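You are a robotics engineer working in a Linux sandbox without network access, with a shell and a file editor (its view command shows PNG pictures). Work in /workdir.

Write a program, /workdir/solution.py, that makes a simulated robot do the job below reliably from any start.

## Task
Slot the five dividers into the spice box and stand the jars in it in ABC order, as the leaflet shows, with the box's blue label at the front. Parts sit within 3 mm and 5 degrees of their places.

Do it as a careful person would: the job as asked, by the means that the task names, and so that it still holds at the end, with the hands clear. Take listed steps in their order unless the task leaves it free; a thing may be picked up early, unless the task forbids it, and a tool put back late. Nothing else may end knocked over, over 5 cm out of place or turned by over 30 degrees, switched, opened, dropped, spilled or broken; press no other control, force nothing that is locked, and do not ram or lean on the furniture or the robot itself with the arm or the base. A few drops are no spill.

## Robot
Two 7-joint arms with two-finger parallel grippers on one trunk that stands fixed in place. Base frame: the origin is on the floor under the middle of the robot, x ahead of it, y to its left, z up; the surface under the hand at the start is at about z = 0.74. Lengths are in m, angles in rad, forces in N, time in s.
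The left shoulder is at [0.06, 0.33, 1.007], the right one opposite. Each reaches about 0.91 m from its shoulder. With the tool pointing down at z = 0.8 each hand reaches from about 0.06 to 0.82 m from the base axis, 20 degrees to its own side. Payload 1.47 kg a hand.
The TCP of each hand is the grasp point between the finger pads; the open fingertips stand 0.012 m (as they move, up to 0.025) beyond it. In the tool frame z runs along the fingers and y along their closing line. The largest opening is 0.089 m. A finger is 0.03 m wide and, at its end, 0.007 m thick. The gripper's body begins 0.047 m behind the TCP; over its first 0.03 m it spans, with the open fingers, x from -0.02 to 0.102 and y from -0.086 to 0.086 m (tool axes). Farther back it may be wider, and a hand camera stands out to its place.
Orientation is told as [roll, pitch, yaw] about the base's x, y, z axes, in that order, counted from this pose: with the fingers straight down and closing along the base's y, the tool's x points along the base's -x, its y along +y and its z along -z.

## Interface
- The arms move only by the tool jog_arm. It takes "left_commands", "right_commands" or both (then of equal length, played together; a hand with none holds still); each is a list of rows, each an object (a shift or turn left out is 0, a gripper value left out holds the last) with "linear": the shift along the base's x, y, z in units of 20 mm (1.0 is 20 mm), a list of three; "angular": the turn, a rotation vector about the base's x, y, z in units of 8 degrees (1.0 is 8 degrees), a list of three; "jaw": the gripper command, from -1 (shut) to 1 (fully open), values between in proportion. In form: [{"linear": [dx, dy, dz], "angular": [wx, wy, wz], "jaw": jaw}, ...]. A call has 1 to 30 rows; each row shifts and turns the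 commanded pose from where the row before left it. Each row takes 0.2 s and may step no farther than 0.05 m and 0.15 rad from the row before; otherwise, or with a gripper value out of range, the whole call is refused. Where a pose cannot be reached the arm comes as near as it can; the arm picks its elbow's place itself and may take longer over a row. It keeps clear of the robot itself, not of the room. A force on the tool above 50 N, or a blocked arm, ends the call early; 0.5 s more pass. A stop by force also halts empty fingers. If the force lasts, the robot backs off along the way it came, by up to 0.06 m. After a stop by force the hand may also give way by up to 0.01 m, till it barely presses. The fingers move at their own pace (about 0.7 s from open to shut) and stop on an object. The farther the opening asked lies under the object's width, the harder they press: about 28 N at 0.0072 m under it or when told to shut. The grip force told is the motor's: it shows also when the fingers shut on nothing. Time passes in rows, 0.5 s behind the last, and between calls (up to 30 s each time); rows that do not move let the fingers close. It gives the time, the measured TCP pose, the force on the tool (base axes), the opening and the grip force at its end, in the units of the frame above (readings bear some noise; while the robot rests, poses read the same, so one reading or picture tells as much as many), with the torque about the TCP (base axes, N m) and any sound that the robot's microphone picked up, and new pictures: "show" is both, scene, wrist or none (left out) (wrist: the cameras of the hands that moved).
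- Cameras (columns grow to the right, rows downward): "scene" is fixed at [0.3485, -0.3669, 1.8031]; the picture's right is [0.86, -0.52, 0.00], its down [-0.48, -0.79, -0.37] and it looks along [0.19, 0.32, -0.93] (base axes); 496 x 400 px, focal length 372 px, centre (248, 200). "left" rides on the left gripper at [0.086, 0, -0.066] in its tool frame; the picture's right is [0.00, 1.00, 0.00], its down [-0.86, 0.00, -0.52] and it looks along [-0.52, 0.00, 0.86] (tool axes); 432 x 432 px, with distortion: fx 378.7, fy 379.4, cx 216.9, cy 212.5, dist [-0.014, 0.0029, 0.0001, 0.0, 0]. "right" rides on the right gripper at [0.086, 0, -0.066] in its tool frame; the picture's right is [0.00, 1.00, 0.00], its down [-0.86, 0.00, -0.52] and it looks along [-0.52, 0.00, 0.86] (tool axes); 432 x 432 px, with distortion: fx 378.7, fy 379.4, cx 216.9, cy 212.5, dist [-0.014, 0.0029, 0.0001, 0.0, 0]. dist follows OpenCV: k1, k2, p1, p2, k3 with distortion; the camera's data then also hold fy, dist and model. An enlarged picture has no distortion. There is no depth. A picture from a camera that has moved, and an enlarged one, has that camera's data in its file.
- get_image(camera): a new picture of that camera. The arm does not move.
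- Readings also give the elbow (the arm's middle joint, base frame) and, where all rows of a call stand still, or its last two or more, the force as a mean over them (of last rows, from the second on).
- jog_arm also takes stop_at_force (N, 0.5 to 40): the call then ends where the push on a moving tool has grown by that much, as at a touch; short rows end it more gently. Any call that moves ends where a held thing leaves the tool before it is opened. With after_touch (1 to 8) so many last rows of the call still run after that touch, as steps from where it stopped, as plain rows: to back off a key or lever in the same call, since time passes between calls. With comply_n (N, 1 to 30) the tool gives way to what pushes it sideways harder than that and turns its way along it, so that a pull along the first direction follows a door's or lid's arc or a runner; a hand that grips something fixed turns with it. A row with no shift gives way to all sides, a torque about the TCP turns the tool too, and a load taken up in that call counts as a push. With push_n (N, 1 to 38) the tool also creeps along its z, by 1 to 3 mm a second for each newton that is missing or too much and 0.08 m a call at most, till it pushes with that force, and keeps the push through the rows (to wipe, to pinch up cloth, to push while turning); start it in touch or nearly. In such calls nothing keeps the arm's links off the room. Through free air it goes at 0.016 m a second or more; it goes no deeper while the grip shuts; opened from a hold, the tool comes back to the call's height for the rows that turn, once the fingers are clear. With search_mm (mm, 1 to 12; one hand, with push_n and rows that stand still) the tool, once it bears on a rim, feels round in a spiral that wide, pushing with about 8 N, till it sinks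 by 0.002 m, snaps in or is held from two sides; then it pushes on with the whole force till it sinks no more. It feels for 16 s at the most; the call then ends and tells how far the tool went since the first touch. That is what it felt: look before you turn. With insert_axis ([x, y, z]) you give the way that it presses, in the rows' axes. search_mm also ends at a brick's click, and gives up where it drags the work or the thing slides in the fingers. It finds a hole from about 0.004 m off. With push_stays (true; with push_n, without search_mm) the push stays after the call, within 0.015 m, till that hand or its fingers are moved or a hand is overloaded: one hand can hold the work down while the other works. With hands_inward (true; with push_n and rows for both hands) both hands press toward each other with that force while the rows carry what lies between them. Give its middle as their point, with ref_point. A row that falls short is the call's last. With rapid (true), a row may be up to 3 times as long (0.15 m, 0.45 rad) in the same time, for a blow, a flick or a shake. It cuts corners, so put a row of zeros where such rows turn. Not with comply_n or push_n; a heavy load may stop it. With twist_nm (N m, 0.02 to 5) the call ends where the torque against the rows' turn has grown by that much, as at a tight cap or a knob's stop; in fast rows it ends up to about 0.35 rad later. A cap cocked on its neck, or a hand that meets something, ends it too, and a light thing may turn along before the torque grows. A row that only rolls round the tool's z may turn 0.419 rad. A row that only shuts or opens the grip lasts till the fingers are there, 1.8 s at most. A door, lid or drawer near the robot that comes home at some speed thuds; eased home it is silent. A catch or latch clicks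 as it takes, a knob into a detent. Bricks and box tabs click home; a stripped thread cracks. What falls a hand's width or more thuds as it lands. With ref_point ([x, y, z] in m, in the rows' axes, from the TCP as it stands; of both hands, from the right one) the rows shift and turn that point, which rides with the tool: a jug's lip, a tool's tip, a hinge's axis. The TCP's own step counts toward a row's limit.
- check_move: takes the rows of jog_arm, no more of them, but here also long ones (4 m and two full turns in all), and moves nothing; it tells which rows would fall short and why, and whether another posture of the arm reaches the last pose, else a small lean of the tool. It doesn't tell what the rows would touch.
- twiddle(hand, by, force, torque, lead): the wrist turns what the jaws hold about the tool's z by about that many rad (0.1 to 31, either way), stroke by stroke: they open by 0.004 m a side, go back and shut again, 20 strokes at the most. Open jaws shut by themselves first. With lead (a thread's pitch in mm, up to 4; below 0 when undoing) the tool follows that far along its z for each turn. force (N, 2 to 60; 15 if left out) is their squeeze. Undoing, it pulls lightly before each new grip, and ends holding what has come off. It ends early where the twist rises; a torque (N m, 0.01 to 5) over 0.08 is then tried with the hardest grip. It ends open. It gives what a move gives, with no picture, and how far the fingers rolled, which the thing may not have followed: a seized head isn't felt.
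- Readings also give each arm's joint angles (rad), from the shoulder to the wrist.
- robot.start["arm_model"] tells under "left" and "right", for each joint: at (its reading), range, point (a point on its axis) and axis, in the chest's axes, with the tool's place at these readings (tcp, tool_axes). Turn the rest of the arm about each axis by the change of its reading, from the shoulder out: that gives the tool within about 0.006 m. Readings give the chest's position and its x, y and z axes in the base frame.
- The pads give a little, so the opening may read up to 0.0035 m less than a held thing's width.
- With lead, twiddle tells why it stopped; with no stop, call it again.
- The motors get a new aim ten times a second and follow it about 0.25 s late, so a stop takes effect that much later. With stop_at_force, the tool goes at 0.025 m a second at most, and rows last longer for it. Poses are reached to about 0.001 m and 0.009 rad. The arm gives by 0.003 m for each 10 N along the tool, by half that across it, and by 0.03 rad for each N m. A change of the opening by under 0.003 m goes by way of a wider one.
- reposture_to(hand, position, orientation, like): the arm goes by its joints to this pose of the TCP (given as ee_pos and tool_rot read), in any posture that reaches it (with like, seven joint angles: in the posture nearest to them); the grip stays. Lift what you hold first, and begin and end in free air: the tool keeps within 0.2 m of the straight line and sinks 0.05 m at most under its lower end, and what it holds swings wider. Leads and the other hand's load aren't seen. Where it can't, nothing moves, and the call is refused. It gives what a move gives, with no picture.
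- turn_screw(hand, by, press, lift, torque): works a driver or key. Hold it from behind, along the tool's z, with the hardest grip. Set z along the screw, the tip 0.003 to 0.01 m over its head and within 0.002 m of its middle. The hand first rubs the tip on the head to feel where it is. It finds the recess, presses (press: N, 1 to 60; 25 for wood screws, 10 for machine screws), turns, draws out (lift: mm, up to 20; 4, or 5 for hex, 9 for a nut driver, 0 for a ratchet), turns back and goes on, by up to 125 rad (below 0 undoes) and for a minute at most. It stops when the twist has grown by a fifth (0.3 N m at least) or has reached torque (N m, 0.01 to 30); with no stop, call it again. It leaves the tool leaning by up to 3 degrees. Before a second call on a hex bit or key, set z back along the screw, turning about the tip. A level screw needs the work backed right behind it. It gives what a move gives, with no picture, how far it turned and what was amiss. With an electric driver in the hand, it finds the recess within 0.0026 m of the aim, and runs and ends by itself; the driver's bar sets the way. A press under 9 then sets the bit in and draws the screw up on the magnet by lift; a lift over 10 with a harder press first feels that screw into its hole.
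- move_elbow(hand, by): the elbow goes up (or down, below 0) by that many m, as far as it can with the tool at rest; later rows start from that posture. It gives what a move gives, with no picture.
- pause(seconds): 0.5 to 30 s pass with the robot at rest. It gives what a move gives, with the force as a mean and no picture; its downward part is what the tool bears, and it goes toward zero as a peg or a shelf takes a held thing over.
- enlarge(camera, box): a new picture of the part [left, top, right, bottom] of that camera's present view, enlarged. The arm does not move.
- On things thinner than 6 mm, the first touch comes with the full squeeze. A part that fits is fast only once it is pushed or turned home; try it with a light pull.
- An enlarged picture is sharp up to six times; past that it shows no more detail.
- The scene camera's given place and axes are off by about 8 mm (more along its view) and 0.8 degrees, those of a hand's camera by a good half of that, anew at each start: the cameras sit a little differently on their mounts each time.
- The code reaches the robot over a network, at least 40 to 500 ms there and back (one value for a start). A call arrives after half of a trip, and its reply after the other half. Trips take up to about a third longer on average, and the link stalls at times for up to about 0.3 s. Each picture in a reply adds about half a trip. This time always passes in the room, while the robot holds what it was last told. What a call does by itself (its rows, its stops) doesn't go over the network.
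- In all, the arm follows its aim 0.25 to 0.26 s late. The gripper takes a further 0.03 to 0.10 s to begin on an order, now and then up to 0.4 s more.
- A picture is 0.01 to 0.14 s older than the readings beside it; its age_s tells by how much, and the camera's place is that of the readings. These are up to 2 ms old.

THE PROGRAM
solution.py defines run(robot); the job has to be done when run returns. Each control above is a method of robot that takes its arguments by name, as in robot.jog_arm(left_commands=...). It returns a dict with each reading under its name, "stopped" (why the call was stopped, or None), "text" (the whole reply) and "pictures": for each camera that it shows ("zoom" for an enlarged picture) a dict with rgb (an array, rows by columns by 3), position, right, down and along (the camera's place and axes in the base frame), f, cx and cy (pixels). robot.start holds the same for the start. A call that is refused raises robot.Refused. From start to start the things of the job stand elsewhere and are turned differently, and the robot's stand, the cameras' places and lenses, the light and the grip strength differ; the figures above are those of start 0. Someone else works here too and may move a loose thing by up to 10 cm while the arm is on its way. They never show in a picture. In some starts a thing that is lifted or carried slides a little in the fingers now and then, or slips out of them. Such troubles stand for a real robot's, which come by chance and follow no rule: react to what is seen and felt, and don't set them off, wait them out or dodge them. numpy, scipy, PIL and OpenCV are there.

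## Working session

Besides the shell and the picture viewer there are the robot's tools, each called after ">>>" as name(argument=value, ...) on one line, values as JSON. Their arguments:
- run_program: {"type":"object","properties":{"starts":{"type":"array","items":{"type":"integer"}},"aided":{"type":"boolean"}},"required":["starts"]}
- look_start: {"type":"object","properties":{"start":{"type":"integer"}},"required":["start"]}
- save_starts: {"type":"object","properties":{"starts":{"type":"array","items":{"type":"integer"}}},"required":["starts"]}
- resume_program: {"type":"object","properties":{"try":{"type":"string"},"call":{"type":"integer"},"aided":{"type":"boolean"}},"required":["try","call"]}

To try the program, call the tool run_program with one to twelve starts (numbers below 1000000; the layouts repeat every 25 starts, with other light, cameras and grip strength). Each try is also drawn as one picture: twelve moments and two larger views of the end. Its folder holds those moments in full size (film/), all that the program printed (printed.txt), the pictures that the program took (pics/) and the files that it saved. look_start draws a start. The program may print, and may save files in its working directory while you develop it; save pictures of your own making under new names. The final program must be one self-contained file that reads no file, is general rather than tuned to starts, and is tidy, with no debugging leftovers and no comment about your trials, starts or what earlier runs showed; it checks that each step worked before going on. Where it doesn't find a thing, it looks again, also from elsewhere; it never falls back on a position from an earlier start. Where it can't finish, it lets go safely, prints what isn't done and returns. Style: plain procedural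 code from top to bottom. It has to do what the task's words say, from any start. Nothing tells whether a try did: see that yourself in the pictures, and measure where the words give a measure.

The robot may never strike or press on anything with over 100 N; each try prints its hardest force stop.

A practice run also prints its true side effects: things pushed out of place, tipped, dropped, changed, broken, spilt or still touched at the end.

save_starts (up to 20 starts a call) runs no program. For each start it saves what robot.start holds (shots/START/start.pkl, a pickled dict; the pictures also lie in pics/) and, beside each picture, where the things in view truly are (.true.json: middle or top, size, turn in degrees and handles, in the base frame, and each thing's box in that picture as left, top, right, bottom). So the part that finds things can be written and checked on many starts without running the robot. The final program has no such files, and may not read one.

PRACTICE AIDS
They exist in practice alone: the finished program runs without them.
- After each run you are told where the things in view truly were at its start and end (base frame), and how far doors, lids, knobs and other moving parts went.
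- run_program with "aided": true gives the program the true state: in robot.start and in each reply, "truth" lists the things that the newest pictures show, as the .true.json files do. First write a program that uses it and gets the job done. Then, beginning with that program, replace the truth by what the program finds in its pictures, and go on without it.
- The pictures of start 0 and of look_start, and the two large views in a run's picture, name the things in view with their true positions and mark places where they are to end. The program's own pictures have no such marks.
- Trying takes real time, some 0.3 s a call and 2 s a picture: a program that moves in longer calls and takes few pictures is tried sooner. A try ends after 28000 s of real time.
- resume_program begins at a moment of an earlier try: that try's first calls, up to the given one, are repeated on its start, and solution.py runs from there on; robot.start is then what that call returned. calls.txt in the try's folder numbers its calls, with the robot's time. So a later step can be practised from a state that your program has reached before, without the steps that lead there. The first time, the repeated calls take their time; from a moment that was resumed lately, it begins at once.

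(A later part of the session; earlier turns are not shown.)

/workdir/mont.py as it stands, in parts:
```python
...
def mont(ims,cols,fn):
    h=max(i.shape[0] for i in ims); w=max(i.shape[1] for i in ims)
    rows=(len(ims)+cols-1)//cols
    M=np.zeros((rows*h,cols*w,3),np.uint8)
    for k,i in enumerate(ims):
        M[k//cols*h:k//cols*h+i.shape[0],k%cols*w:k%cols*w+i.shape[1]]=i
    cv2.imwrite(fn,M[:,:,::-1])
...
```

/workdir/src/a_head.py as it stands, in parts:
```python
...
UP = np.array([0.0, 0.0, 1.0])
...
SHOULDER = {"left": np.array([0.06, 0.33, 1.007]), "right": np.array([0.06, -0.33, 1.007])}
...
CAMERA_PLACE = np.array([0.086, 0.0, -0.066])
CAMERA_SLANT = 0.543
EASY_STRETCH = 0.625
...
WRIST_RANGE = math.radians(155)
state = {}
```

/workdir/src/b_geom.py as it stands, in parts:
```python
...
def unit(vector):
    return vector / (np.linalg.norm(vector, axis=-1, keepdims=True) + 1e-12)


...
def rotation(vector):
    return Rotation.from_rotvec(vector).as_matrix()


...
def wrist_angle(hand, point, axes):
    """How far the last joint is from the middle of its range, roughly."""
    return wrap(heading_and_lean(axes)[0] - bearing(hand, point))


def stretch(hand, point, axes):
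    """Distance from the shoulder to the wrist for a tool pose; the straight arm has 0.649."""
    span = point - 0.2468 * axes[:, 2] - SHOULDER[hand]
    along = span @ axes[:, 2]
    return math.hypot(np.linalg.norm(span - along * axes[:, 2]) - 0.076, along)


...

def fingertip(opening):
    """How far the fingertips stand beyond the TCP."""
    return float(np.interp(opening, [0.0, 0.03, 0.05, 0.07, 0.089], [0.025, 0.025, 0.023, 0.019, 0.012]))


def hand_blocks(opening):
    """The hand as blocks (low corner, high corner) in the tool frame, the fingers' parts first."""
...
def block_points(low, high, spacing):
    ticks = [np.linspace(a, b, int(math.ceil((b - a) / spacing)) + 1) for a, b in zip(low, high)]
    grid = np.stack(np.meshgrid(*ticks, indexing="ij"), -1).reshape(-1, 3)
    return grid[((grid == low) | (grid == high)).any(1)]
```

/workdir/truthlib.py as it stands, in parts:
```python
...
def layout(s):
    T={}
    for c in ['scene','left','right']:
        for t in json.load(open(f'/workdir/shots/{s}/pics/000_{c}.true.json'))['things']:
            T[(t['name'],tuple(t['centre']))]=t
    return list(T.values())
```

```bash
cd /workdir && cat cal0.py truthlib.py mont.py show.py; python -c "
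import pickle
d=pickle.load(open('runs/014_start0/log.pkl','rb'))
print(d.keys())
for v in d['views']: print(v['tag'],v['hand'],v['position'],v['along'],v['q'])
print(d['truth']); print(d['extra'])
"
```

```text
import pickle,cv2,numpy as np
from scipy.spatial.transform import Rotation as Rot
from scipy.optimize import least_squares
from scipy.ndimage import map_coordinates
P=pickle.load(open('runs/008_start26/pics.pkl','rb'))
def cam(p,c):
    A=np.stack([p['right'],p['down'],p['along']],1)
    U,_,V=np.linalg.svd(A); A=U@V
    return p['position']+A@c[:3], A@Rot.from_rotvec(c[3:6]).as_matrix()
def proj(p,c,X):
    o,A=cam(p,c); v=(X-o)@A; x=v[...,:2]/v[...,2:]
    if 'dist' in p:
        k1,k2,p1,p2,k3=p['dist']; r2=(x**2).sum(-1,keepdims=True); a,b=x[...,:1],x[...,1:]
        x=x*(1+k1*r2+k2*r2**2)+np.concatenate([2*p1*a*b,p1*(r2+2*b*b)],-1)
    return x*[p['f'],p.get('fy',p['f'])]+[p['cx']-0.5,p['cy']-0.5]
def samp(im,uv):
    return cv2.remap(im,uv[...,0].astype(np.float32),uv[...,1].astype(np.float32),cv2.INTER_CUBIC,borderMode=cv2.BORDER_REPLICATE)
def rim(b):
    x,y,a,z,L,W=b; t=np.linspace(-0.93,0.93,40); o=np.ones(40)
    Q=np.concatenate([np.c_[t*L,o*W],np.c_[t*L,-o*W],np.c_[o*L,t*W],np.c_[-o*L,t*W]])/2
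    N=np.repeat([[0,1],[0,-1],[1,0],[-1,0]],40,0)
    R=np.array([[np.cos(a),np.sin(a)],[-np.sin(a),np.cos(a)]])
    return np.c_[Q@R+[x,y],np.full(160,z)],np.c_[N@R,np.zeros(160)]
if __name__=='__main__':
  names=['c0','c1','c2','c3','c4','c5','c7','c8','c9']
  for mode in ['free','fixed']:
    x=np.r_[0.62,-0.105,np.radians(-88),0.792,0.247,0.189,np.zeros(6),0]
    for rng in [12,6,3,3]:
        obs=[]
        X,N=rim(x[:6])
        for n in names:
            p=P[n]; im=p['rgb'].astype(np.float32); c=x[6:]
            u=proj(p,c,X); T=np.cross(N,[0,0,1]); t=proj(p,c,X+T*1e-3)-u; t/=np.linalg.norm(t,axis=1)[:,None]
            nn=np.c_[-t[:,1],t[:,0]]; nn*=np.sign(((proj(p,c,X+N*1e-3)-u)*nn).sum(1))[:,None]
            s=np.arange(-rng,rng+.01,.25)
            pr=sum(samp(im,u[:,None]+s[None,:,None]*nn[:,None]+k*t[:,None]) for k in(-2,-1,0,1,2))/5
            w=pr[...,0]-0.5*pr[...,1]-0.5*pr[...,2]
            g=-(w[:,4:]-w[:,:-4]); k=g.argmax(1); i=np.arange(len(k))
            ok=(((cam(p,c)[0]-X)*N).sum(1)<0)&(g[i,k]>8)&(u>6).all(1)&(u<426).all(1)
            wt=np.maximum(g-0.5*g[i,k][:,None],0)*(np.abs(np.arange(g.shape[1])[None]-k[:,None])<8)
            d=(wt*s[2:-2]).sum(1)/(wt.sum(1)+1e-9)
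            obs.append((p,ok,(u+d[:,None]*nn)[ok],nn[ok]))
        def res(x):
            X,_=rim(x[:6])
            r=[((proj(p,x[6:],X[ok])-uv)*nn).sum(1)+x[12] for p,ok,uv,nn in obs]
            if mode=='fixed': r.append((x[3:6]-[.792,.247,.189])*1e5)
            return np.concatenate(r)
        r=least_squares(res,x,loss='cauchy',f_scale=0.3,x_scale=1e-3); x=r.x
        print(np.round(x[:2]*1000,2),np.degrees(x[2]).round(3),np.round(x[3:9]*1000,2),np.degrees(x[9:12]).round(3),x[12].round(2),np.median(np.abs(r.fun)),len(r.fun))
    k=0
    for n,(p,ok,uv,nn) in zip(names,obs):
        e=np.full(160,np.nan); e[ok]=r.fun[k:k+ok.sum()]; k+=ok.sum(); print(n,np.round(np.nanmedian(e.reshape(4,40),1),2))
  np.save('cal26.npy',x)
import json,pickle,numpy as np
def layout(s):
    T={}
    for c in ['scene','left','right']:
        for t in json.load(open(f'/workdir/shots/{s}/pics/000_{c}.true.json'))['things']:
            T[(t['name'],tuple(t['centre']))]=t
    return list(T.values())
import pickle,sys,numpy as np,cv2
def mont(ims,cols,fn):
    h=max(i.shape[0] for i in ims); w=max(i.shape[1] for i in ims)
    rows=(len(ims)+cols-1)//cols
    M=np.zeros((rows*h,cols*w,3),np.uint8)
    for k,i in enumerate(ims):
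        M[k//cols*h:k//cols*h+i.shape[0],k%cols*w:k%cols*w+i.shape[1]]=i
    cv2.imwrite(fn,M[:,:,::-1])
if __name__=='__main__':
  for g in range(3):
    ims=[]
    for s in list(range(27))[g*9:g*9+9]:
        S=pickle.load(open(f'shots/{s}/start.pkl','rb'))
        im=S['pictures']['scene']['rgb'].copy()
        cv2.putText(im,str(s),(5,20),0,0.7,(255,255,0),2)
        ims.append(im)
    mont(ims,3,f'v/scenes{g}.png')
import sys,cv2
from mont import mont
d=sys.argv[1]; cols=int(sys.argv[2]); sc=float(sys.argv[3])
mont([cv2.resize(cv2.imread(f'{d}/{n}.png')[:,:,::-1],None,fx=sc,fy=sc,interpolation=cv2.INTER_CUBIC) for n in sys.argv[4:]],cols,'v/a.png')
dict_keys(['views', 'truth', 'extra', 'scene'])
survey right [ 0.6119 -0.3804  1.2582] [ 0.0991 -0.0032 -0.9951] [0.759, -0.41, -0.714, 2.061, -0.447, 0.778, 0.307]
survey right [ 0.6104 -0.1206  1.2578] [ 1.001e-01  9.000e-04 -9.949e-01] [0.998, -0.213, -0.569, 1.96, -0.267, 0.738, 0.197]
survey right [0.6105 0.0795 1.2588] [ 0.0972  0.001  -0.9953] [1.056, 0.175, -0.45, 1.569, 0.014, 0.792, 0.014]
cal right [ 0.5562 -0.1552  1.1331] [ 0.1872  0.0701 -0.9798] [1.072, 0.723, -0.932, 1.086, 0.143, 1.703, 2.222]
cal right [ 0.6252 -0.1311  1.0811] [-0.0041  0.0032 -1.    ] [1.339, 0.192, -0.873, 1.991, -0.422, 0.74, 1.215]
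cal right [ 0.624  -0.1307  1.1817] [ 4.3e-03 -1.0e-04 -1.0e+00] [0.885, 0.087, -0.784, 1.778, 0.6, 1.066, -1.25]
cal right [ 0.5771 -0.1473  1.0976] [ 0.1428  0.0528 -0.9883] [0.384, 0.754, -0.503, 0.932, 0.66, 1.857, -2.618]
label right [ 0.5109 -0.3491  1.0441] [ 0.3066  0.609  -0.7315] [0.869, -0.468, -1.021, 2.653, 1.696, 0.504, -1.944]
rack right [ 0.5652 -0.4197  1.0669] [-2.3e-03 -1.0e-04 -1.0e+00] [0.417, 0.442, -1.079, 1.759, 0.866, 1.518, -2.239]
rack right [ 0.5649 -0.4192  1.0667] [-0.0039 -0.0035 -1.    ] [1.682, 0.817, -1.95, 2.45, 1.21, 0.777, -0.789]
survey left [0.6094 0.3805 1.2588] [ 0.097  -0.0028 -0.9952] [0.298, -0.323, -0.34, 2.079, -0.168, 0.733, 0.113]
survey left [0.6091 0.1408 1.2583] [ 0.1013  0.0022 -0.9949] [0.473, -0.208, -0.12, 1.991, -0.119, 0.721, 0.098]
cal left [ 0.4995 -0.0298  1.1046] [ 0.3389 -0.2729 -0.9004] [0.443, 0.578, 0.07, 1.134, 0.379, 1.438, -2.594]
cal left [ 0.6216 -0.1282  1.0805] [-1.3e-03 -9.0e-04 -1.0e+00] [0.627, 0.562, -0.134, 1.377, 0.63, 0.965, -1.248]
cal left [ 0.6213 -0.1283  1.1793] [-6.e-03 -3.e-04 -1.e+00] [1.307, 0.641, -0.742, 1.145, 0.023, 1.119, 0.846]
cal left [ 0.5122 -0.0389  1.0678] [ 0.3408 -0.2777 -0.8982] [1.421, 0.846, -0.988, 1.138, 0.276, 1.353, 2.299]
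label left [0.7318 0.0921 1.0438] [-0.3103 -0.6068 -0.7318] [0.433, 0.508, -0.305, 1.642, 1.323, 1.086, -1.018]
jars left [0.5468 0.063  1.1191] [ 8.0e-04  1.8e-03 -1.0e+00] [0.681, -0.211, -0.176, 2.332, -0.082, 0.476, 0.059]
jars left [0.7475 0.0626 1.1181] [-3.7e-03  3.0e-04 -1.0e+00] [0.606, 0.408, -0.281, 1.588, 0.187, 0.625, -0.117]
jars left [0.7467 0.3041 1.1184] [-0.0057 -0.0014 -1.    ] [0.415, 0.243, -0.408, 1.827, 0.187, 0.559, -0.134]
jars left [0.5483 0.3024 1.1185] [-0.0031  0.0031 -1.    ] [0.408, -0.469, -0.344, 2.529, -0.307, 0.531, 0.218]
[{'name': 'spice box', 'centre': [0.623, -0.129, 0.766], 'size': [0.247, 0.189, 0.052], 'yaw': 153.0, 'tilt': 0, 'foot_top_z': [0.74, 0.792]}, {'name': 'long divider', 'centre': [0.605, -0.427, 0.766], 'size': [0.233, 0.005, 0.04], 'yaw': -102.0, 'tilt': 0, 'foot_top_z': [0.746, 0.786]}, {'name': 'long divider', 'centre': [0.527, -0.411, 0.766], 'size': [0.233, 0.005, 0.04], 'yaw': -102.0, 'tilt': 0, 'foot_top_z': [0.746, 0.786]}, {'name': 'short divider', 'centre': [0.488, -0.403, 0.766], 'size': [0.175, 0.005, 0.04], 'yaw': -102.0, 'tilt': 0, 'foot_top_z': [0.746, 0.786]}, {'name': 'short divider', 'centre': [0.566, -0.419, 0.766], 'size': [0.175, 0.005, 0.04], 'yaw': -102.0, 'tilt': 0, 'foot_top_z': [0.746, 0.786]}, {'name': 'short divider', 'centre': [0.644, -0.435, 0.766], 'size': [0.175, 0.005, 0.04], 'yaw': -102.0, 'tilt': 0, 'foot_top_z': [0.746, 0.786]}, {'name': 'anise jar', 'centre': [0.639, 0.229, 0.779], 'size': [0.043, 0.043, 0.078], 'yaw': -104.0, 'tilt': 0, 'foot_top_z': [0.74, 0.818]}, {'name': 'basil jar', 'centre': [0.808, 0.104, 0.779], 'size': [0.043, 0.043, 0.078], 'yaw': -105.0, 'tilt': 0, 'foot_top_z': [0.74, 0.818]}, {'name': 'chilli jar', 'centre': [0.545, 0.303, 0.779], 'size': [0.043, 0.043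, 0.078], 'yaw': -87.0, 'tilt': 0, 'foot_top_z': [0.74, 0.818]}, {'name': 'dill jar', 'centre': [0.632, 0.078, 0.779], 'size': [0.043, 0.043, 0.078], 'yaw': -93.0, 'tilt': 0, 'foot_top_z': [0.74, 0.818]}, {'name': 'fennel jar', 'centre': [0.757, 0.314, 0.779], 'size': [0.043, 0.043, 0.078], 'yaw': -69.0, 'tilt': 0, 'foot_top_z': [0.74, 0.818]}, {'name': 'ginger jar', 'centre': [0.534, 0.057, 0.779], 'size': [0.043, 0.043, 0.078], 'yaw': 175.0, 'tilt': 0, 'foot_top_z': [0.74, 0.818]}, {'name': 'mace jar', 'centre': [0.66, 0.309, 0.779], 'size': [0.043, 0.043, 0.078], 'yaw': -73.0, 'tilt': 0, 'foot_top_z': [0.74, 0.818]}, {'name': 'nutmeg jar', 'centre': [0.43, 0.13, 0.779], 'size': [0.043, 0.043, 0.078], 'yaw': -109.0, 'tilt': 0, 'foot_top_z': [0.74, 0.818]}, {'name': 'pepper jar', 'centre': [0.73, 0.102, 0.779], 'size': [0.043, 0.043, 0.078], 'yaw': -79.0, 'tilt': 0, 'foot_top_z': [0.74, 0.818]}, {'name': 'salt jar', 'centre': [0.619, 0.152, 0.779], 'size': [0.043, 0.043, 0.078], 'yaw': -121.0, 'tilt': 0, 'foot_top_z': [0.74, 0.818]}]
{}
```

```bash
cd /workdir && cat > dv.py <<'E'
import pickle,sys,cv2,numpy as np
from mont import mont
d=pickle.load(open(sys.argv[1]+'/log.pkl','rb'))
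cols=int(sys.argv[2]); sc=float(sys.argv[3])
idx=[int(a) for a in sys.argv[4:]] or range(len(d['views']))
ims=[]
for i in idx:
    v=d['views'][i]; im=cv2.resize(v['rgb'],None,fx=sc,fy=sc,interpolation=cv2.INTER_AREA if sc<1 else cv2.INTER_CUBIC).copy()
    cv2.putText(im,f"{i} {v['tag']} {v['hand'][0]}",(4,14),0,0.5,(255,255,0),1); ims.append(im)
mont(ims,cols,'v/a.png')
E
python dv.py runs/014_start0 6 0.7; for s in 17 4 12; do python -c "
import pickle
d=pickle.load(open('runs/014_start$s/log.pkl','rb')); print(d['extra'])"; done
```

```text
{}
{'thyme jar': {'name': 'thyme jar', 'centre': [0.622, 0.131, 0.779], 'size': [0.043, 0.043, 0.078], 'yaw': -80.0, 'tilt': 0, 'foot_top_z': [0.74, 0.818]}}
{}
```

View /workdir/v/a.png

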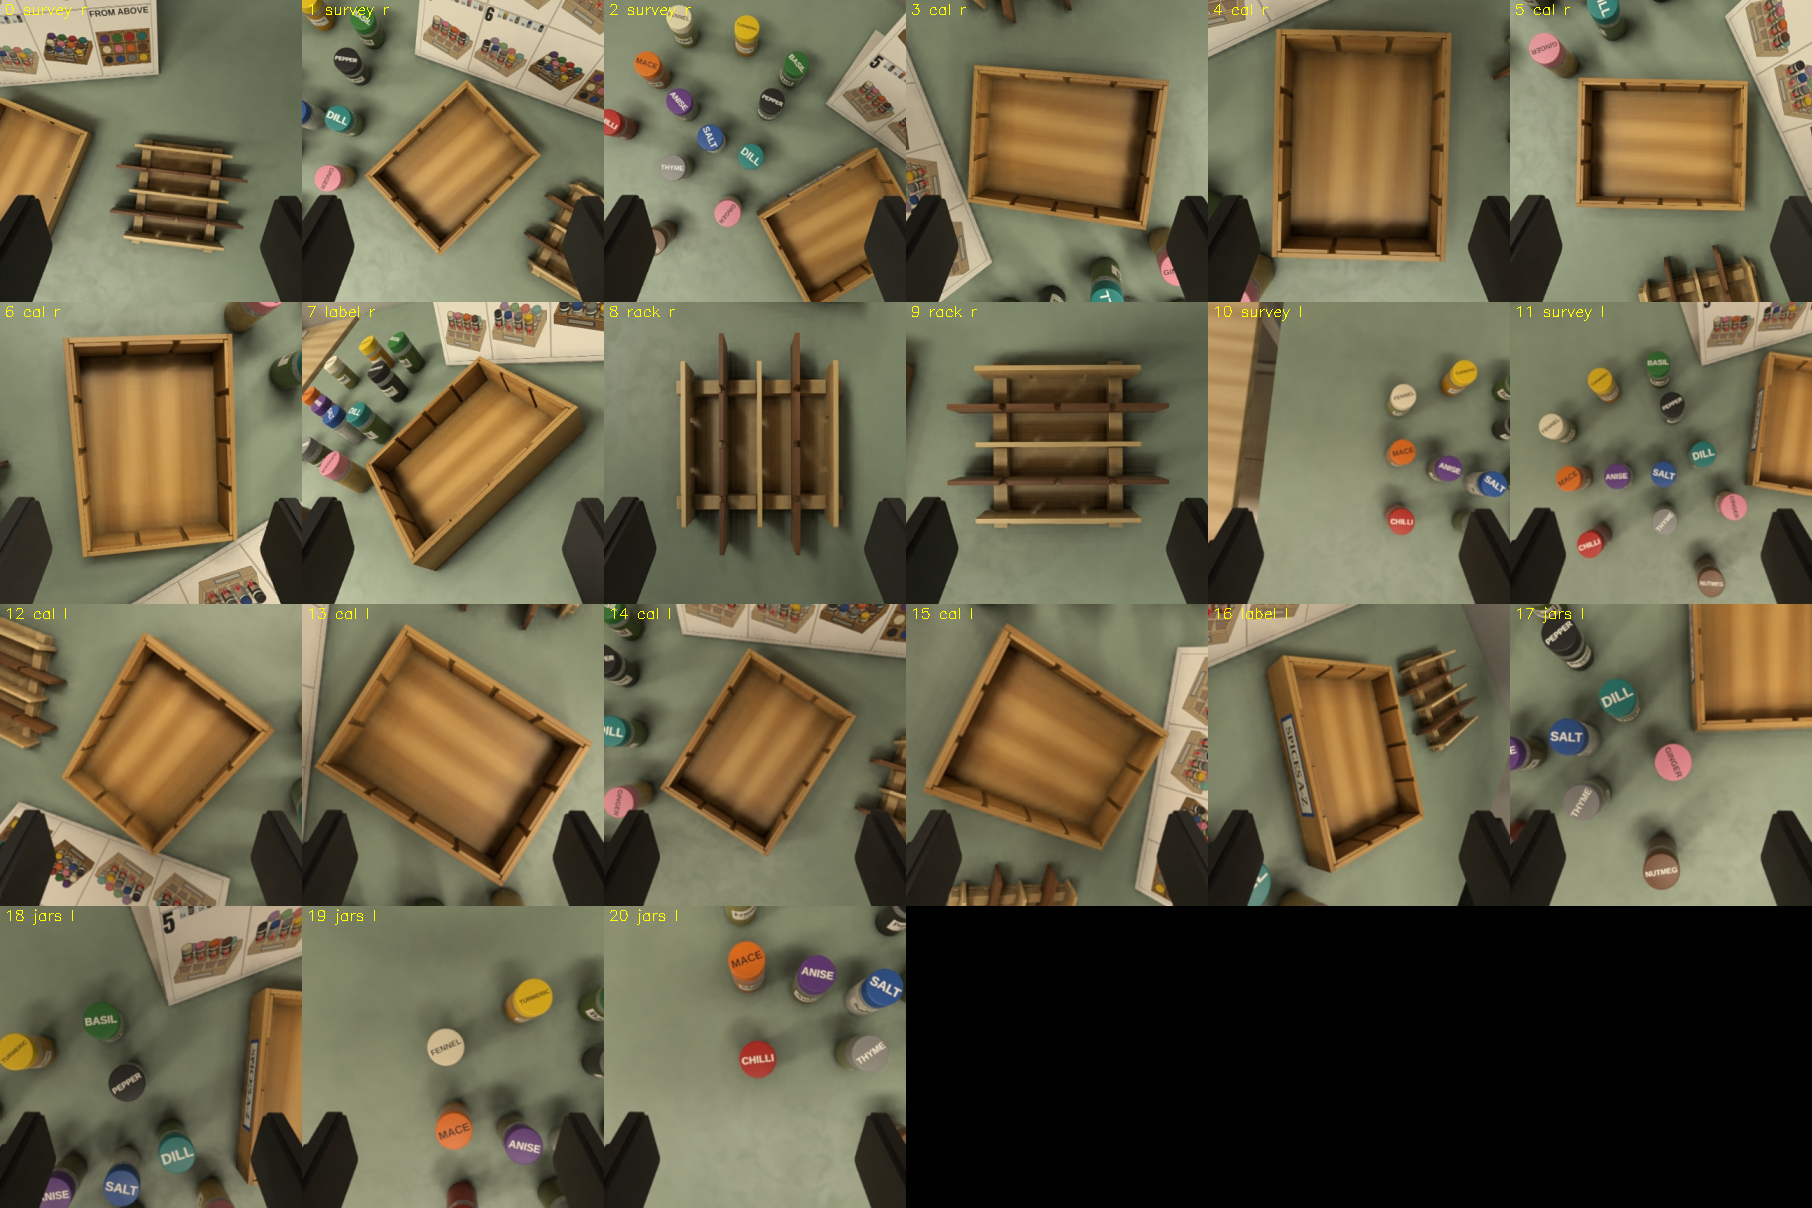

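```bash
cd /workdir && for d in runs/00[4-9]* runs/010* runs/013*; do echo $d; ls $d | tr '\n' ' '; echo; tail -n 3 $d/printed.txt | cut -c1-200; done; cat start0/pics/000_scene.json | head -50
```

```text
runs/004_start26
calls.txt film film.png pics printed.txt solution.py 
    print(name,{a:(b if a!='rgb' else b.shape) for a,b in p.items()}, r['time_s'])
                                                                      ~^^^^^^^^^^
KeyError: 'time_s'
runs/005_start26
box.png calls.txt film film.png jars.png leaf.png leaf1.png leaf2.png leaf3.png leaf4.png pics printed.txt rack.png solution.py 
jars {'position': array([ 0.0109, -0.6812,  1.3895]), 'right': array([ 0.6967, -0.7174,  0.    ]), 'down': array([-0.4105, -0.3986, -0.8201]), 'along': array([ 0.5884,  0.5714, -0.5722]), 'f': 1292.9,
['Refused', 'start']
[{'name': 'spice box', 'centre': [0.62, -0.105, 0.766], 'size': [0.247, 0.189, 0.052], 'yaw': -88.0, 'tilt': 0, 'foot_top_z': [0.74, 0.792]}, {'name': 'long divider', 'centre': [0.537, -0.399, 0.766],
runs/006_start26
a0.png a1.png a1z.png a2.png a2z.png a3.png a3z.png a4.png a5.png a6.png calls.txt film film.png pics pics.pkl printed.txt s.png solution.py 
 t 15.8 right [0.5013, -0.3816, 0.9717] [   0.23    0.4  -118.09] F [-0.3, 0.2, 0.7] T [0.01, 0.01, 0.01] w 0.0889 0.0 q [0.52, -0.108, -0.616, 2.128, -0.065, 1.1, -1.145] None None
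 t 17.4 right [0.5044, -0.3804, 0.8704] [  -0.17   -0.34 -118.09] F [0.2, -0.2, -0.2] T [0.01, 0.02, 0.05] w 0.0889 0.1 q [0.499, 0.073, -0.614, 2.265, 0.054, 0.822, -1.234] None None
 t 21.0 right [0.5008, -0.3794, 0.9208] [  0.23  -0.29 -27.62] F [-0.6, 0.2, 0.3] T [0.04, -0.01, -0.02] w 0.0889 0.0 q [0.456, -0.044, -0.562, 2.222, -0.026, 0.949, -2.752] None None
runs/007_start26
calls.txt film film.png pics pics.pkl printed.txt s0.png s1.png s2.png s3.png solution.py 
 t 39.4 right [0.4518, -0.136, 0.8046] [   1.6     0.69 -127.71] F [1.4, -0.8, 0.7] T [-0.01, 0.01, -0.01] w 0.0346 0.3 q [0.688, 0.162, -0.218, 2.382, 0.026, 0.578, -0.463] None None
up t 40.9 right [0.4504, -0.1369, 0.9549] [   1.38    1.03 -127.71] F [0.2, 0.2, -0.1] T [-0.02, 0.02, 0.01] w 0.0346 0.1 q [0.677, -0.119, -0.204, 2.211, -0.045, 1.021, -0.415] None None
[{'name': 'spice box', 'centre': [0.544, -0.165, 0.788], 'size': [0.247, 0.189, 0.052], 'yaw': -128.0, 'tilt': 11, 'foot_top_z': [0.738, 0.838]}]
runs/008_start26
c0.png c1.png c10.png c11.png c12.png c2.png c3.png c4.png c5.png c6.png c7.png c8.png c9.png calls.txt film film.png g0.png g1.png pics pics.pkl printed.txt r0.png solution.py 
view e [-0.  -0.6 -1.8] [ 0.2  -0.23  0.28] t 83.9
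view e [ 0.5 -1.6  1.4] [-0.09 -0.4  -0.44] t 87.5
view e [-2.3  1.7  1.2] [-0.15  0.21  0.04] t 89.6
runs/009_start26
film film.png pics printed.txt solution.py 
    upd(robot.start); T=robot.start['truth']
                        ~~~~~~~~~~~^^^^^^^^^
KeyError: 'truth'
runs/010_start26
calls.txt film film.png pics pics.pkl printed.txt solution.py 
runs/013_start26
calls.txt film film.png h5.png h50.png h89.png pics pics.pkl printed.txt s5.png s50.png solution.py t.png t2.png u.png 
 t 35.8 right [0.4505, -0.1008, 0.8297] [ 4.0000e-01 -6.0000e-02 -1.7968e+02] F [-0.5, 0.6, 0.1] T [0.01, -0.02, 0.01] w 0.0498 0.1 q [0.574, 0.157, -0.04, 2.283, 0.0, 0.707, 0.527] None None
[]
[]
{"position": [0.3485, -0.3669, 1.8031], "right": [0.856, -0.517, 0.0], "down": [-0.48, -0.7946, -0.3718], "along": [0.1922, 0.3182, -0.9283], "f": 371.7, "cx": 248.0, "cy": 200.0, "age_s": 0.082}
```

View /workdir/start0/pics/000_scene.png

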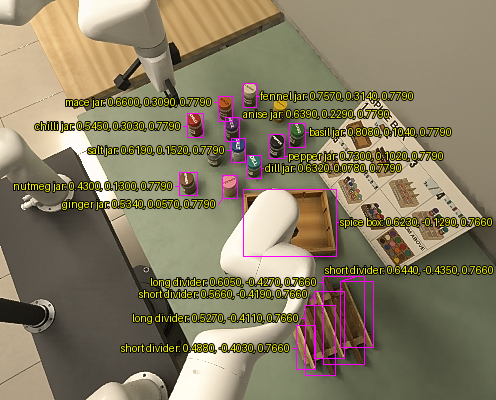

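```bash
cd /workdir && python - <<'E'
import pickle,cv2
from mont import mont
ims=[]
for s in (17,4,12):
    d=pickle.load(open(f'runs/014_start{s}/log.pkl','rb'))
    V=d['views']
    for i in (0,1,4,8,11,18):
        v=V[min(i,len(V)-1)]; im=cv2.resize(v['rgb'],None,fx=.7,fy=.7,interpolation=cv2.INTER_AREA).copy(); cv2.putText(im,f"{s} {i} {v['tag']}",(4,14),0,0.5,(255,255,0),1); ims.append(im)
mont(ims,6,'v/a.png')
E
```

```text
(no output)
```

View /workdir/v/a.png

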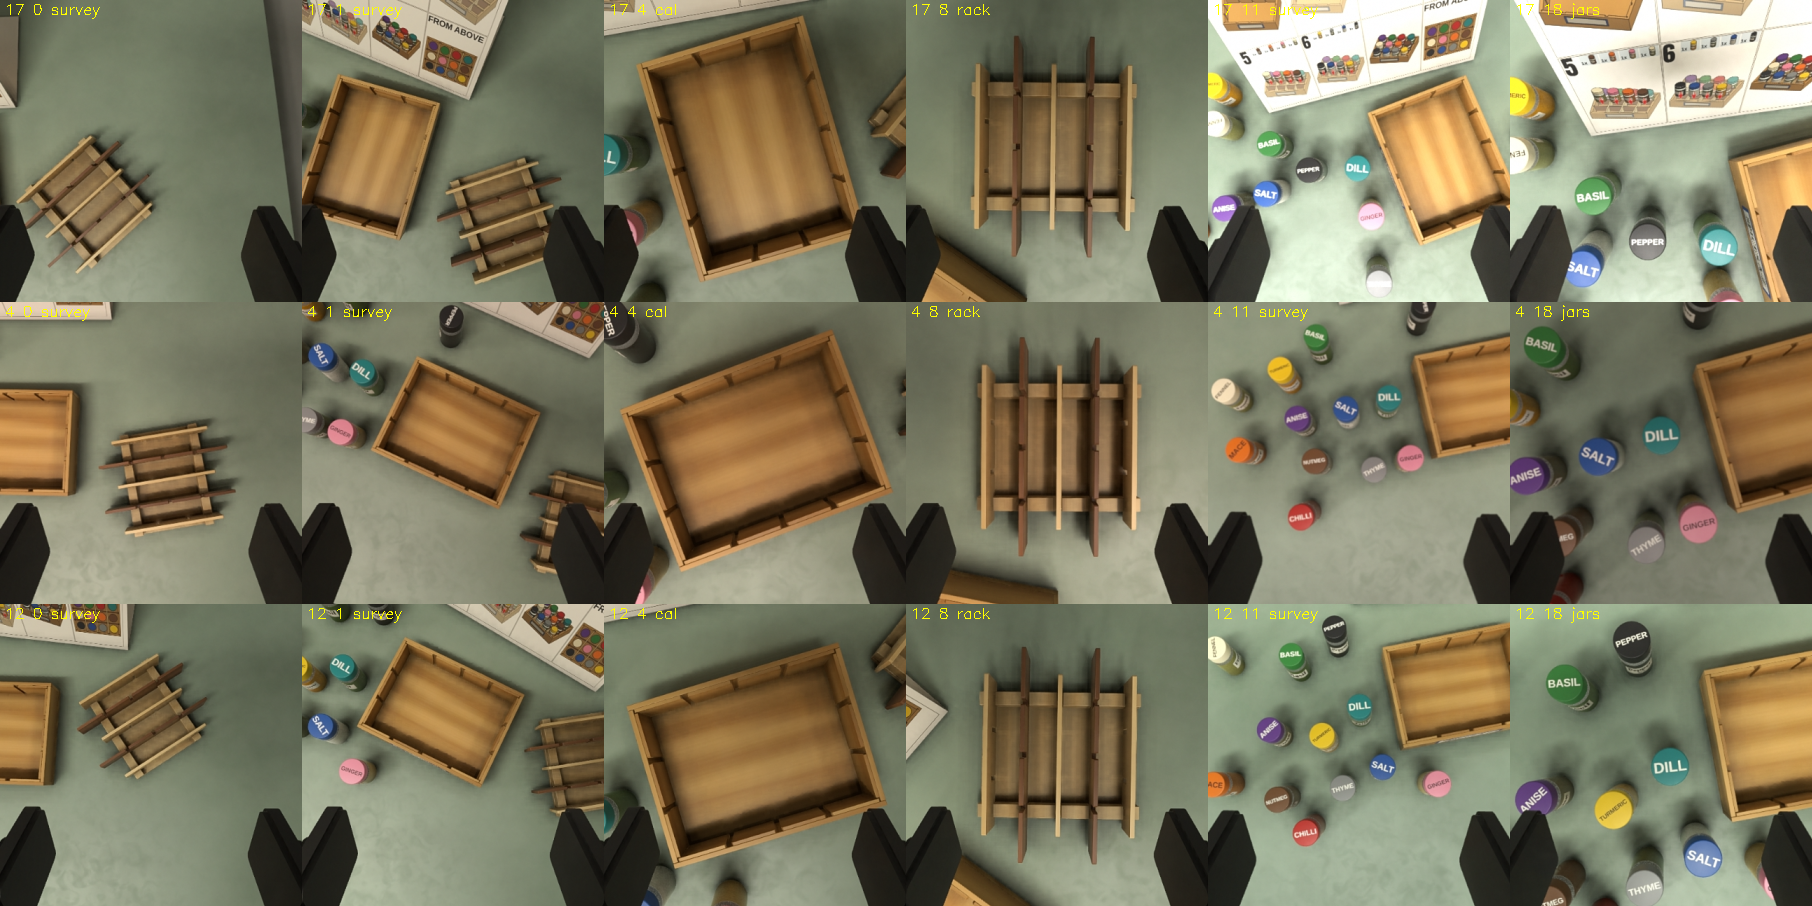

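```bash
cd /workdir && cat > lib.py <<'E'
import glob,sys
_src=''.join(open(f).read() for f in sorted(glob.glob('/workdir/src/[a-z]_*.py')))
exec(compile(_src,'src','exec'))
import pickle
def logs(pattern):
    return {int(f.split('_start')[1].split('/')[0]):pickle.load(open(f,'rb')) for f in sorted(glob.glob(f'/workdir/runs/{pattern}/log.pkl'))}
E
python - <<'E'
from lib import *
def bend(hand,point,axes):
    z=axes[:,2]
    span=point-0.2468*z-SHOULDER[hand]
    span=span-0.076*unit(span-(span@z)*z)
    d=min(np.linalg.norm(span),0.648)
    fore=math.acos(np.clip((d*d+0.351**2-0.2977**2)/(2*d*0.351),-1,1))
    out=unit(span*[1,1,0])
    pitch=math.atan2(-span[2],np.hypot(*span[:2]))+fore
    return math.atan2(-z[2],z@out)-pitch
for s,d in logs('014*').items():
    for v in d['views']:
        q=v['q']; print(s,v['tag'],v['hand'],round(bend(v['hand'],*v['tool']),2),q[5],round(q[5]*math.cos(q[4]),2),q[2],round(stretch(v['hand'],*v['tool']),3)) if s in(0,4) else 0
E
```

```text
0 survey right 0.94 0.778 0.7 -0.714 0.435
0 survey right 0.94 0.738 0.71 -0.569 0.462
0 survey right 1.01 0.792 0.79 -0.45 0.542
0 cal right 1.97 1.703 1.69 -0.932 0.611
0 cal right 0.92 0.74 0.68 -0.873 0.452
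0 cal right 1.19 1.066 0.88 -0.784 0.496
0 cal right 2.0 1.857 1.47 -0.503 0.623
0 label right -0.3 0.504 -0.06 -1.021 0.23
0 rack right 1.48 1.518 0.98 -1.079 0.493
0 rack right 0.54 0.777 0.27 -1.95 0.31
0 survey left 0.95 0.733 0.72 -0.34 0.434
0 survey left 0.94 0.721 0.72 -0.12 0.455
0 cal left 1.66 1.438 1.34 0.07 0.605
0 cal left 1.08 0.965 0.78 -0.134 0.569
0 cal left 1.35 1.119 1.12 -0.742 0.605
0 cal left 1.58 1.353 1.3 -0.988 0.605
0 label left 0.66 1.086 0.27 -0.305 0.51
0 jars left 0.7 0.476 0.47 -0.176 0.371
0 jars left 0.84 0.625 0.61 -0.281 0.538
0 jars left 0.77 0.559 0.55 -0.408 0.491
0 jars left 0.73 0.531 0.51 -0.344 0.315
4 survey right 0.94 0.752 0.71 -0.59 0.433
4 survey right 0.93 0.719 0.7 -0.419 0.46
4 survey right 1.0 0.782 0.78 -0.284 0.54
4 cal right 1.77 1.497 1.5 -0.75 0.602
4 cal right 0.97 0.775 0.74 -0.576 0.515
4 cal right 1.24 1.096 0.94 -0.129 0.555
4 cal right 1.83 1.606 1.51 0.04 0.623
4 label right -0.74 0.648 -0.47 0.492 0.233
4 rack right 1.34 1.216 0.98 0.199 0.49
4 rack right 0.56 0.367 0.35 -0.07 0.347
4 survey left 0.94 0.719 0.72 0.037 0.433
4 survey left 0.93 0.712 0.71 0.26 0.455
4 cal left 1.65 1.396 1.39 0.517 0.622
4 cal left 1.21 1.011 0.97 0.274 0.616
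4 cal left 1.33 1.115 1.09 -0.368 0.621
4 cal left 1.46 1.215 1.21 -0.607 0.605
4 label left -0.58 0.445 -0.32 -1.103 0.343
4 jars left 0.68 -1.002 0.52 -1.614 0.366
4 jars left 0.77 -1.365 0.34 -1.365 0.501
4 jars left 0.72 -1.288 0.29 -1.52 0.454
4 jars left 0.76 -1.182 0.44 -2.105 0.28
```

```bash
cd /workdir && python - <<'E'
import re
s=open('src/b_geom.py').read()
old=s[s.index('def stretch('):s.index('def fingertip')]
new='''def wrist_span(hand, point, axes):
    """The vector from the shoulder to the wrist for a tool pose; the straight arm has 0.649."""
    span = point - 0.2468 * axes[:, 2] - SHOULDER[hand]
    return span - 0.076 * unit(span - (span @ axes[:, 2]) * axes[:, 2])


def wrist_bend(hand, point, axes):
    """How far the tool is bent down from the forearm, roughly; near zero the wrist flips over."""
    span = wrist_span(hand, point, axes)
    length = np.linalg.norm(span)
    forearm = math.acos(np.clip((length ** 2 + 0.0346) / (0.702 * length), -1, 1)) - math.asin(span[2] / length)
    return math.atan2(-axes[2, 2], axes[:2, 2] @ unit(span[:2])) - forearm - 0.22


def reaches(hand, point, axes, limit=EASY_STRETCH):
    return (0.25 < np.linalg.norm(wrist_span(hand, point, axes)) < limit and wrist_bend(hand, point, axes) > 0.28
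            and abs(wrist_angle(hand, point, axes)) < WRIST_RANGE)


'''
open('src/b_geom.py','w').write(s.replace(old,new))
E
cat > src/d_pics.py <<'E'
# ---------------------------------------------------------------- pictures

def make_view(hand, picture, opening):
    """A picture with its camera's data and a mask of the pixels that the fingers leave clear."""
    axes = np.stack([picture["right"], picture["down"], picture["along"]], 1)
    view = {"hand": hand, "rgb": picture["rgb"].astype(np.float32), "origin": np.array(picture["position"]),
            "axes": Rotation.from_matrix(axes).as_matrix(), "dist": picture.get("dist", (0.0, 0.0)),
            "focal": np.array([picture["f"], picture.get("fy", picture["f"])]),
            "centre": np.array([picture["cx"], picture["cy"]]) - 0.5}
    tool = view["axes"] @ (rotation([0.0, -CAMERA_SLANT, 0.0]) @ rotation(math.pi / 2 * UP)).T
    clear = np.zeros(view["rgb"].shape[:2], np.float32)
    clear[3:-3, 3:-3] = 1
    for low, high in hand_blocks(opening)[:10]:
        corners = view["origin"] + (block_points(low - 0.003, high + 0.003, 1.0) - CAMERA_PLACE) @ tool.T
        cv2.fillConvexPoly(clear, cv2.convexHull(project(view, corners).astype(np.int32)), 0)
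    view["clear"] = clear
    return view


def camera(view, mount=None):
    """The camera's place and axes, corrected for how it sits on its mount."""
    mount = state["mount"][view["hand"]] if mount is None else mount
    return view["origin"] + view["axes"] @ mount[:3], view["axes"] @ rotation(mount[3:])


def project(view, points, mount=None):
    origin, axes = camera(view, mount)
    seen = (points - origin) @ axes
    flat = seen[..., :2] / np.maximum(seen[..., 2:], 0.01)
    square = np.minimum((flat ** 2).sum(-1, keepdims=True), 1.5)
    return flat * (1 + view["dist"][0] * square + view["dist"][1] * square ** 2) * view["focal"] + view["centre"]


def sample(image, pixels):
    grid = pixels.reshape(-1, pixels.shape[-2], 2).astype(np.float32)
    return cv2.remap(image, grid, None, cv2.INTER_LINEAR).reshape(pixels.shape[:-1] + image.shape[2:])


def grid_points(half, pixel, z):
    """A level grid around the origin: rows along y, columns along x."""
    x, y = (pixel * np.arange(-round(h / pixel), round(h / pixel) + 1) for h in half)
    return np.stack(np.broadcast_arrays(x[None], y[:, None], z), -1)


def colours_at(view, points):
    """The picture's colours at these points, and whether each is in clear view."""
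    pixels = project(view, points)
    return sample(view["rgb"], pixels), sample(view["clear"], pixels) > 0.99


def tint(rgb):
    """Colour without brightness: red over green and blue over green, as logarithms."""
    logs = np.log(rgb + 6.0)
    return logs[..., [0, 2]] - logs[..., 1:2]


E
cat > t1.py <<'E'
from lib import *
from mont import mont
state['mount']={h:np.zeros(6) for h in SHOULDER}
L=logs('014*')
ims=[]
for s,d in L.items():
    for h in ('right','left'):
        V=[make_view(v['hand'],v,v['opening']) for v in d['views'] if v['tag']=='survey' and v['hand']==h]
        t=np.concatenate([tint(cv2.GaussianBlur(v['rgb'],(0,0),1.5))[v['clear']>0] for v in V])
        m=np.median(t,0)
        for _ in range(5): m=np.median(t[np.linalg.norm(t-m,axis=1)<0.1],0)
        print(s,h,m)
        v=V[1]; T=tint(cv2.GaussianBlur(v['rgb'],(0,0),1))-m
        im=np.clip(np.stack([128+T[...,0]*600,128+0*T[...,0],128+T[...,1]*600],-1),0,255)*(0.4+0.6*v['clear'][...,None])
        ims.append(im.astype(np.uint8))
mont(ims,4,'v/a.png')
E
python t1.py; python - <<'E'
import sys; sys.path.insert(0,'/workdir')
from truthlib import layout
print({tuple(t['foot_top_z']) for s in range(27) for t in layout(s)}); print({t['name']:t['size'] for s in range(27) for t in layout(s)})
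E
```

```text
0 right [-0.05125999 -0.22602749]
0 left [-0.025352   -0.23789167]
12 right [-0.0644052 -0.1830852]
12 left [-0.09841013 -0.17864609]
17 right [-0.05975986 -0.19746113]
17 left [-0.07682753 -0.14056802]
4 right [-0.01333666 -0.18473887]
4 left [-0.02816582 -0.16448498]
{(0.74, 0.792), (0.746, 0.786), (0.74, 0.818)}
{'spice box': [0.247, 0.189, 0.052], 'long divider': [0.233, 0.005, 0.04], 'short divider': [0.175, 0.005, 0.04], 'anise jar': [0.043, 0.043, 0.078], 'basil jar': [0.043, 0.043, 0.078], 'chilli jar': [0.043, 0.043, 0.078], 'dill jar': [0.043, 0.043, 0.078], 'fennel jar': [0.043, 0.043, 0.078], 'ginger jar': [0.043, 0.043, 0.078], 'mace jar': [0.043, 0.043, 0.078], 'nutmeg jar': [0.043, 0.043, 0.078], 'pepper jar': [0.043, 0.043, 0.078], 'salt jar': [0.043, 0.043, 0.078]}
```

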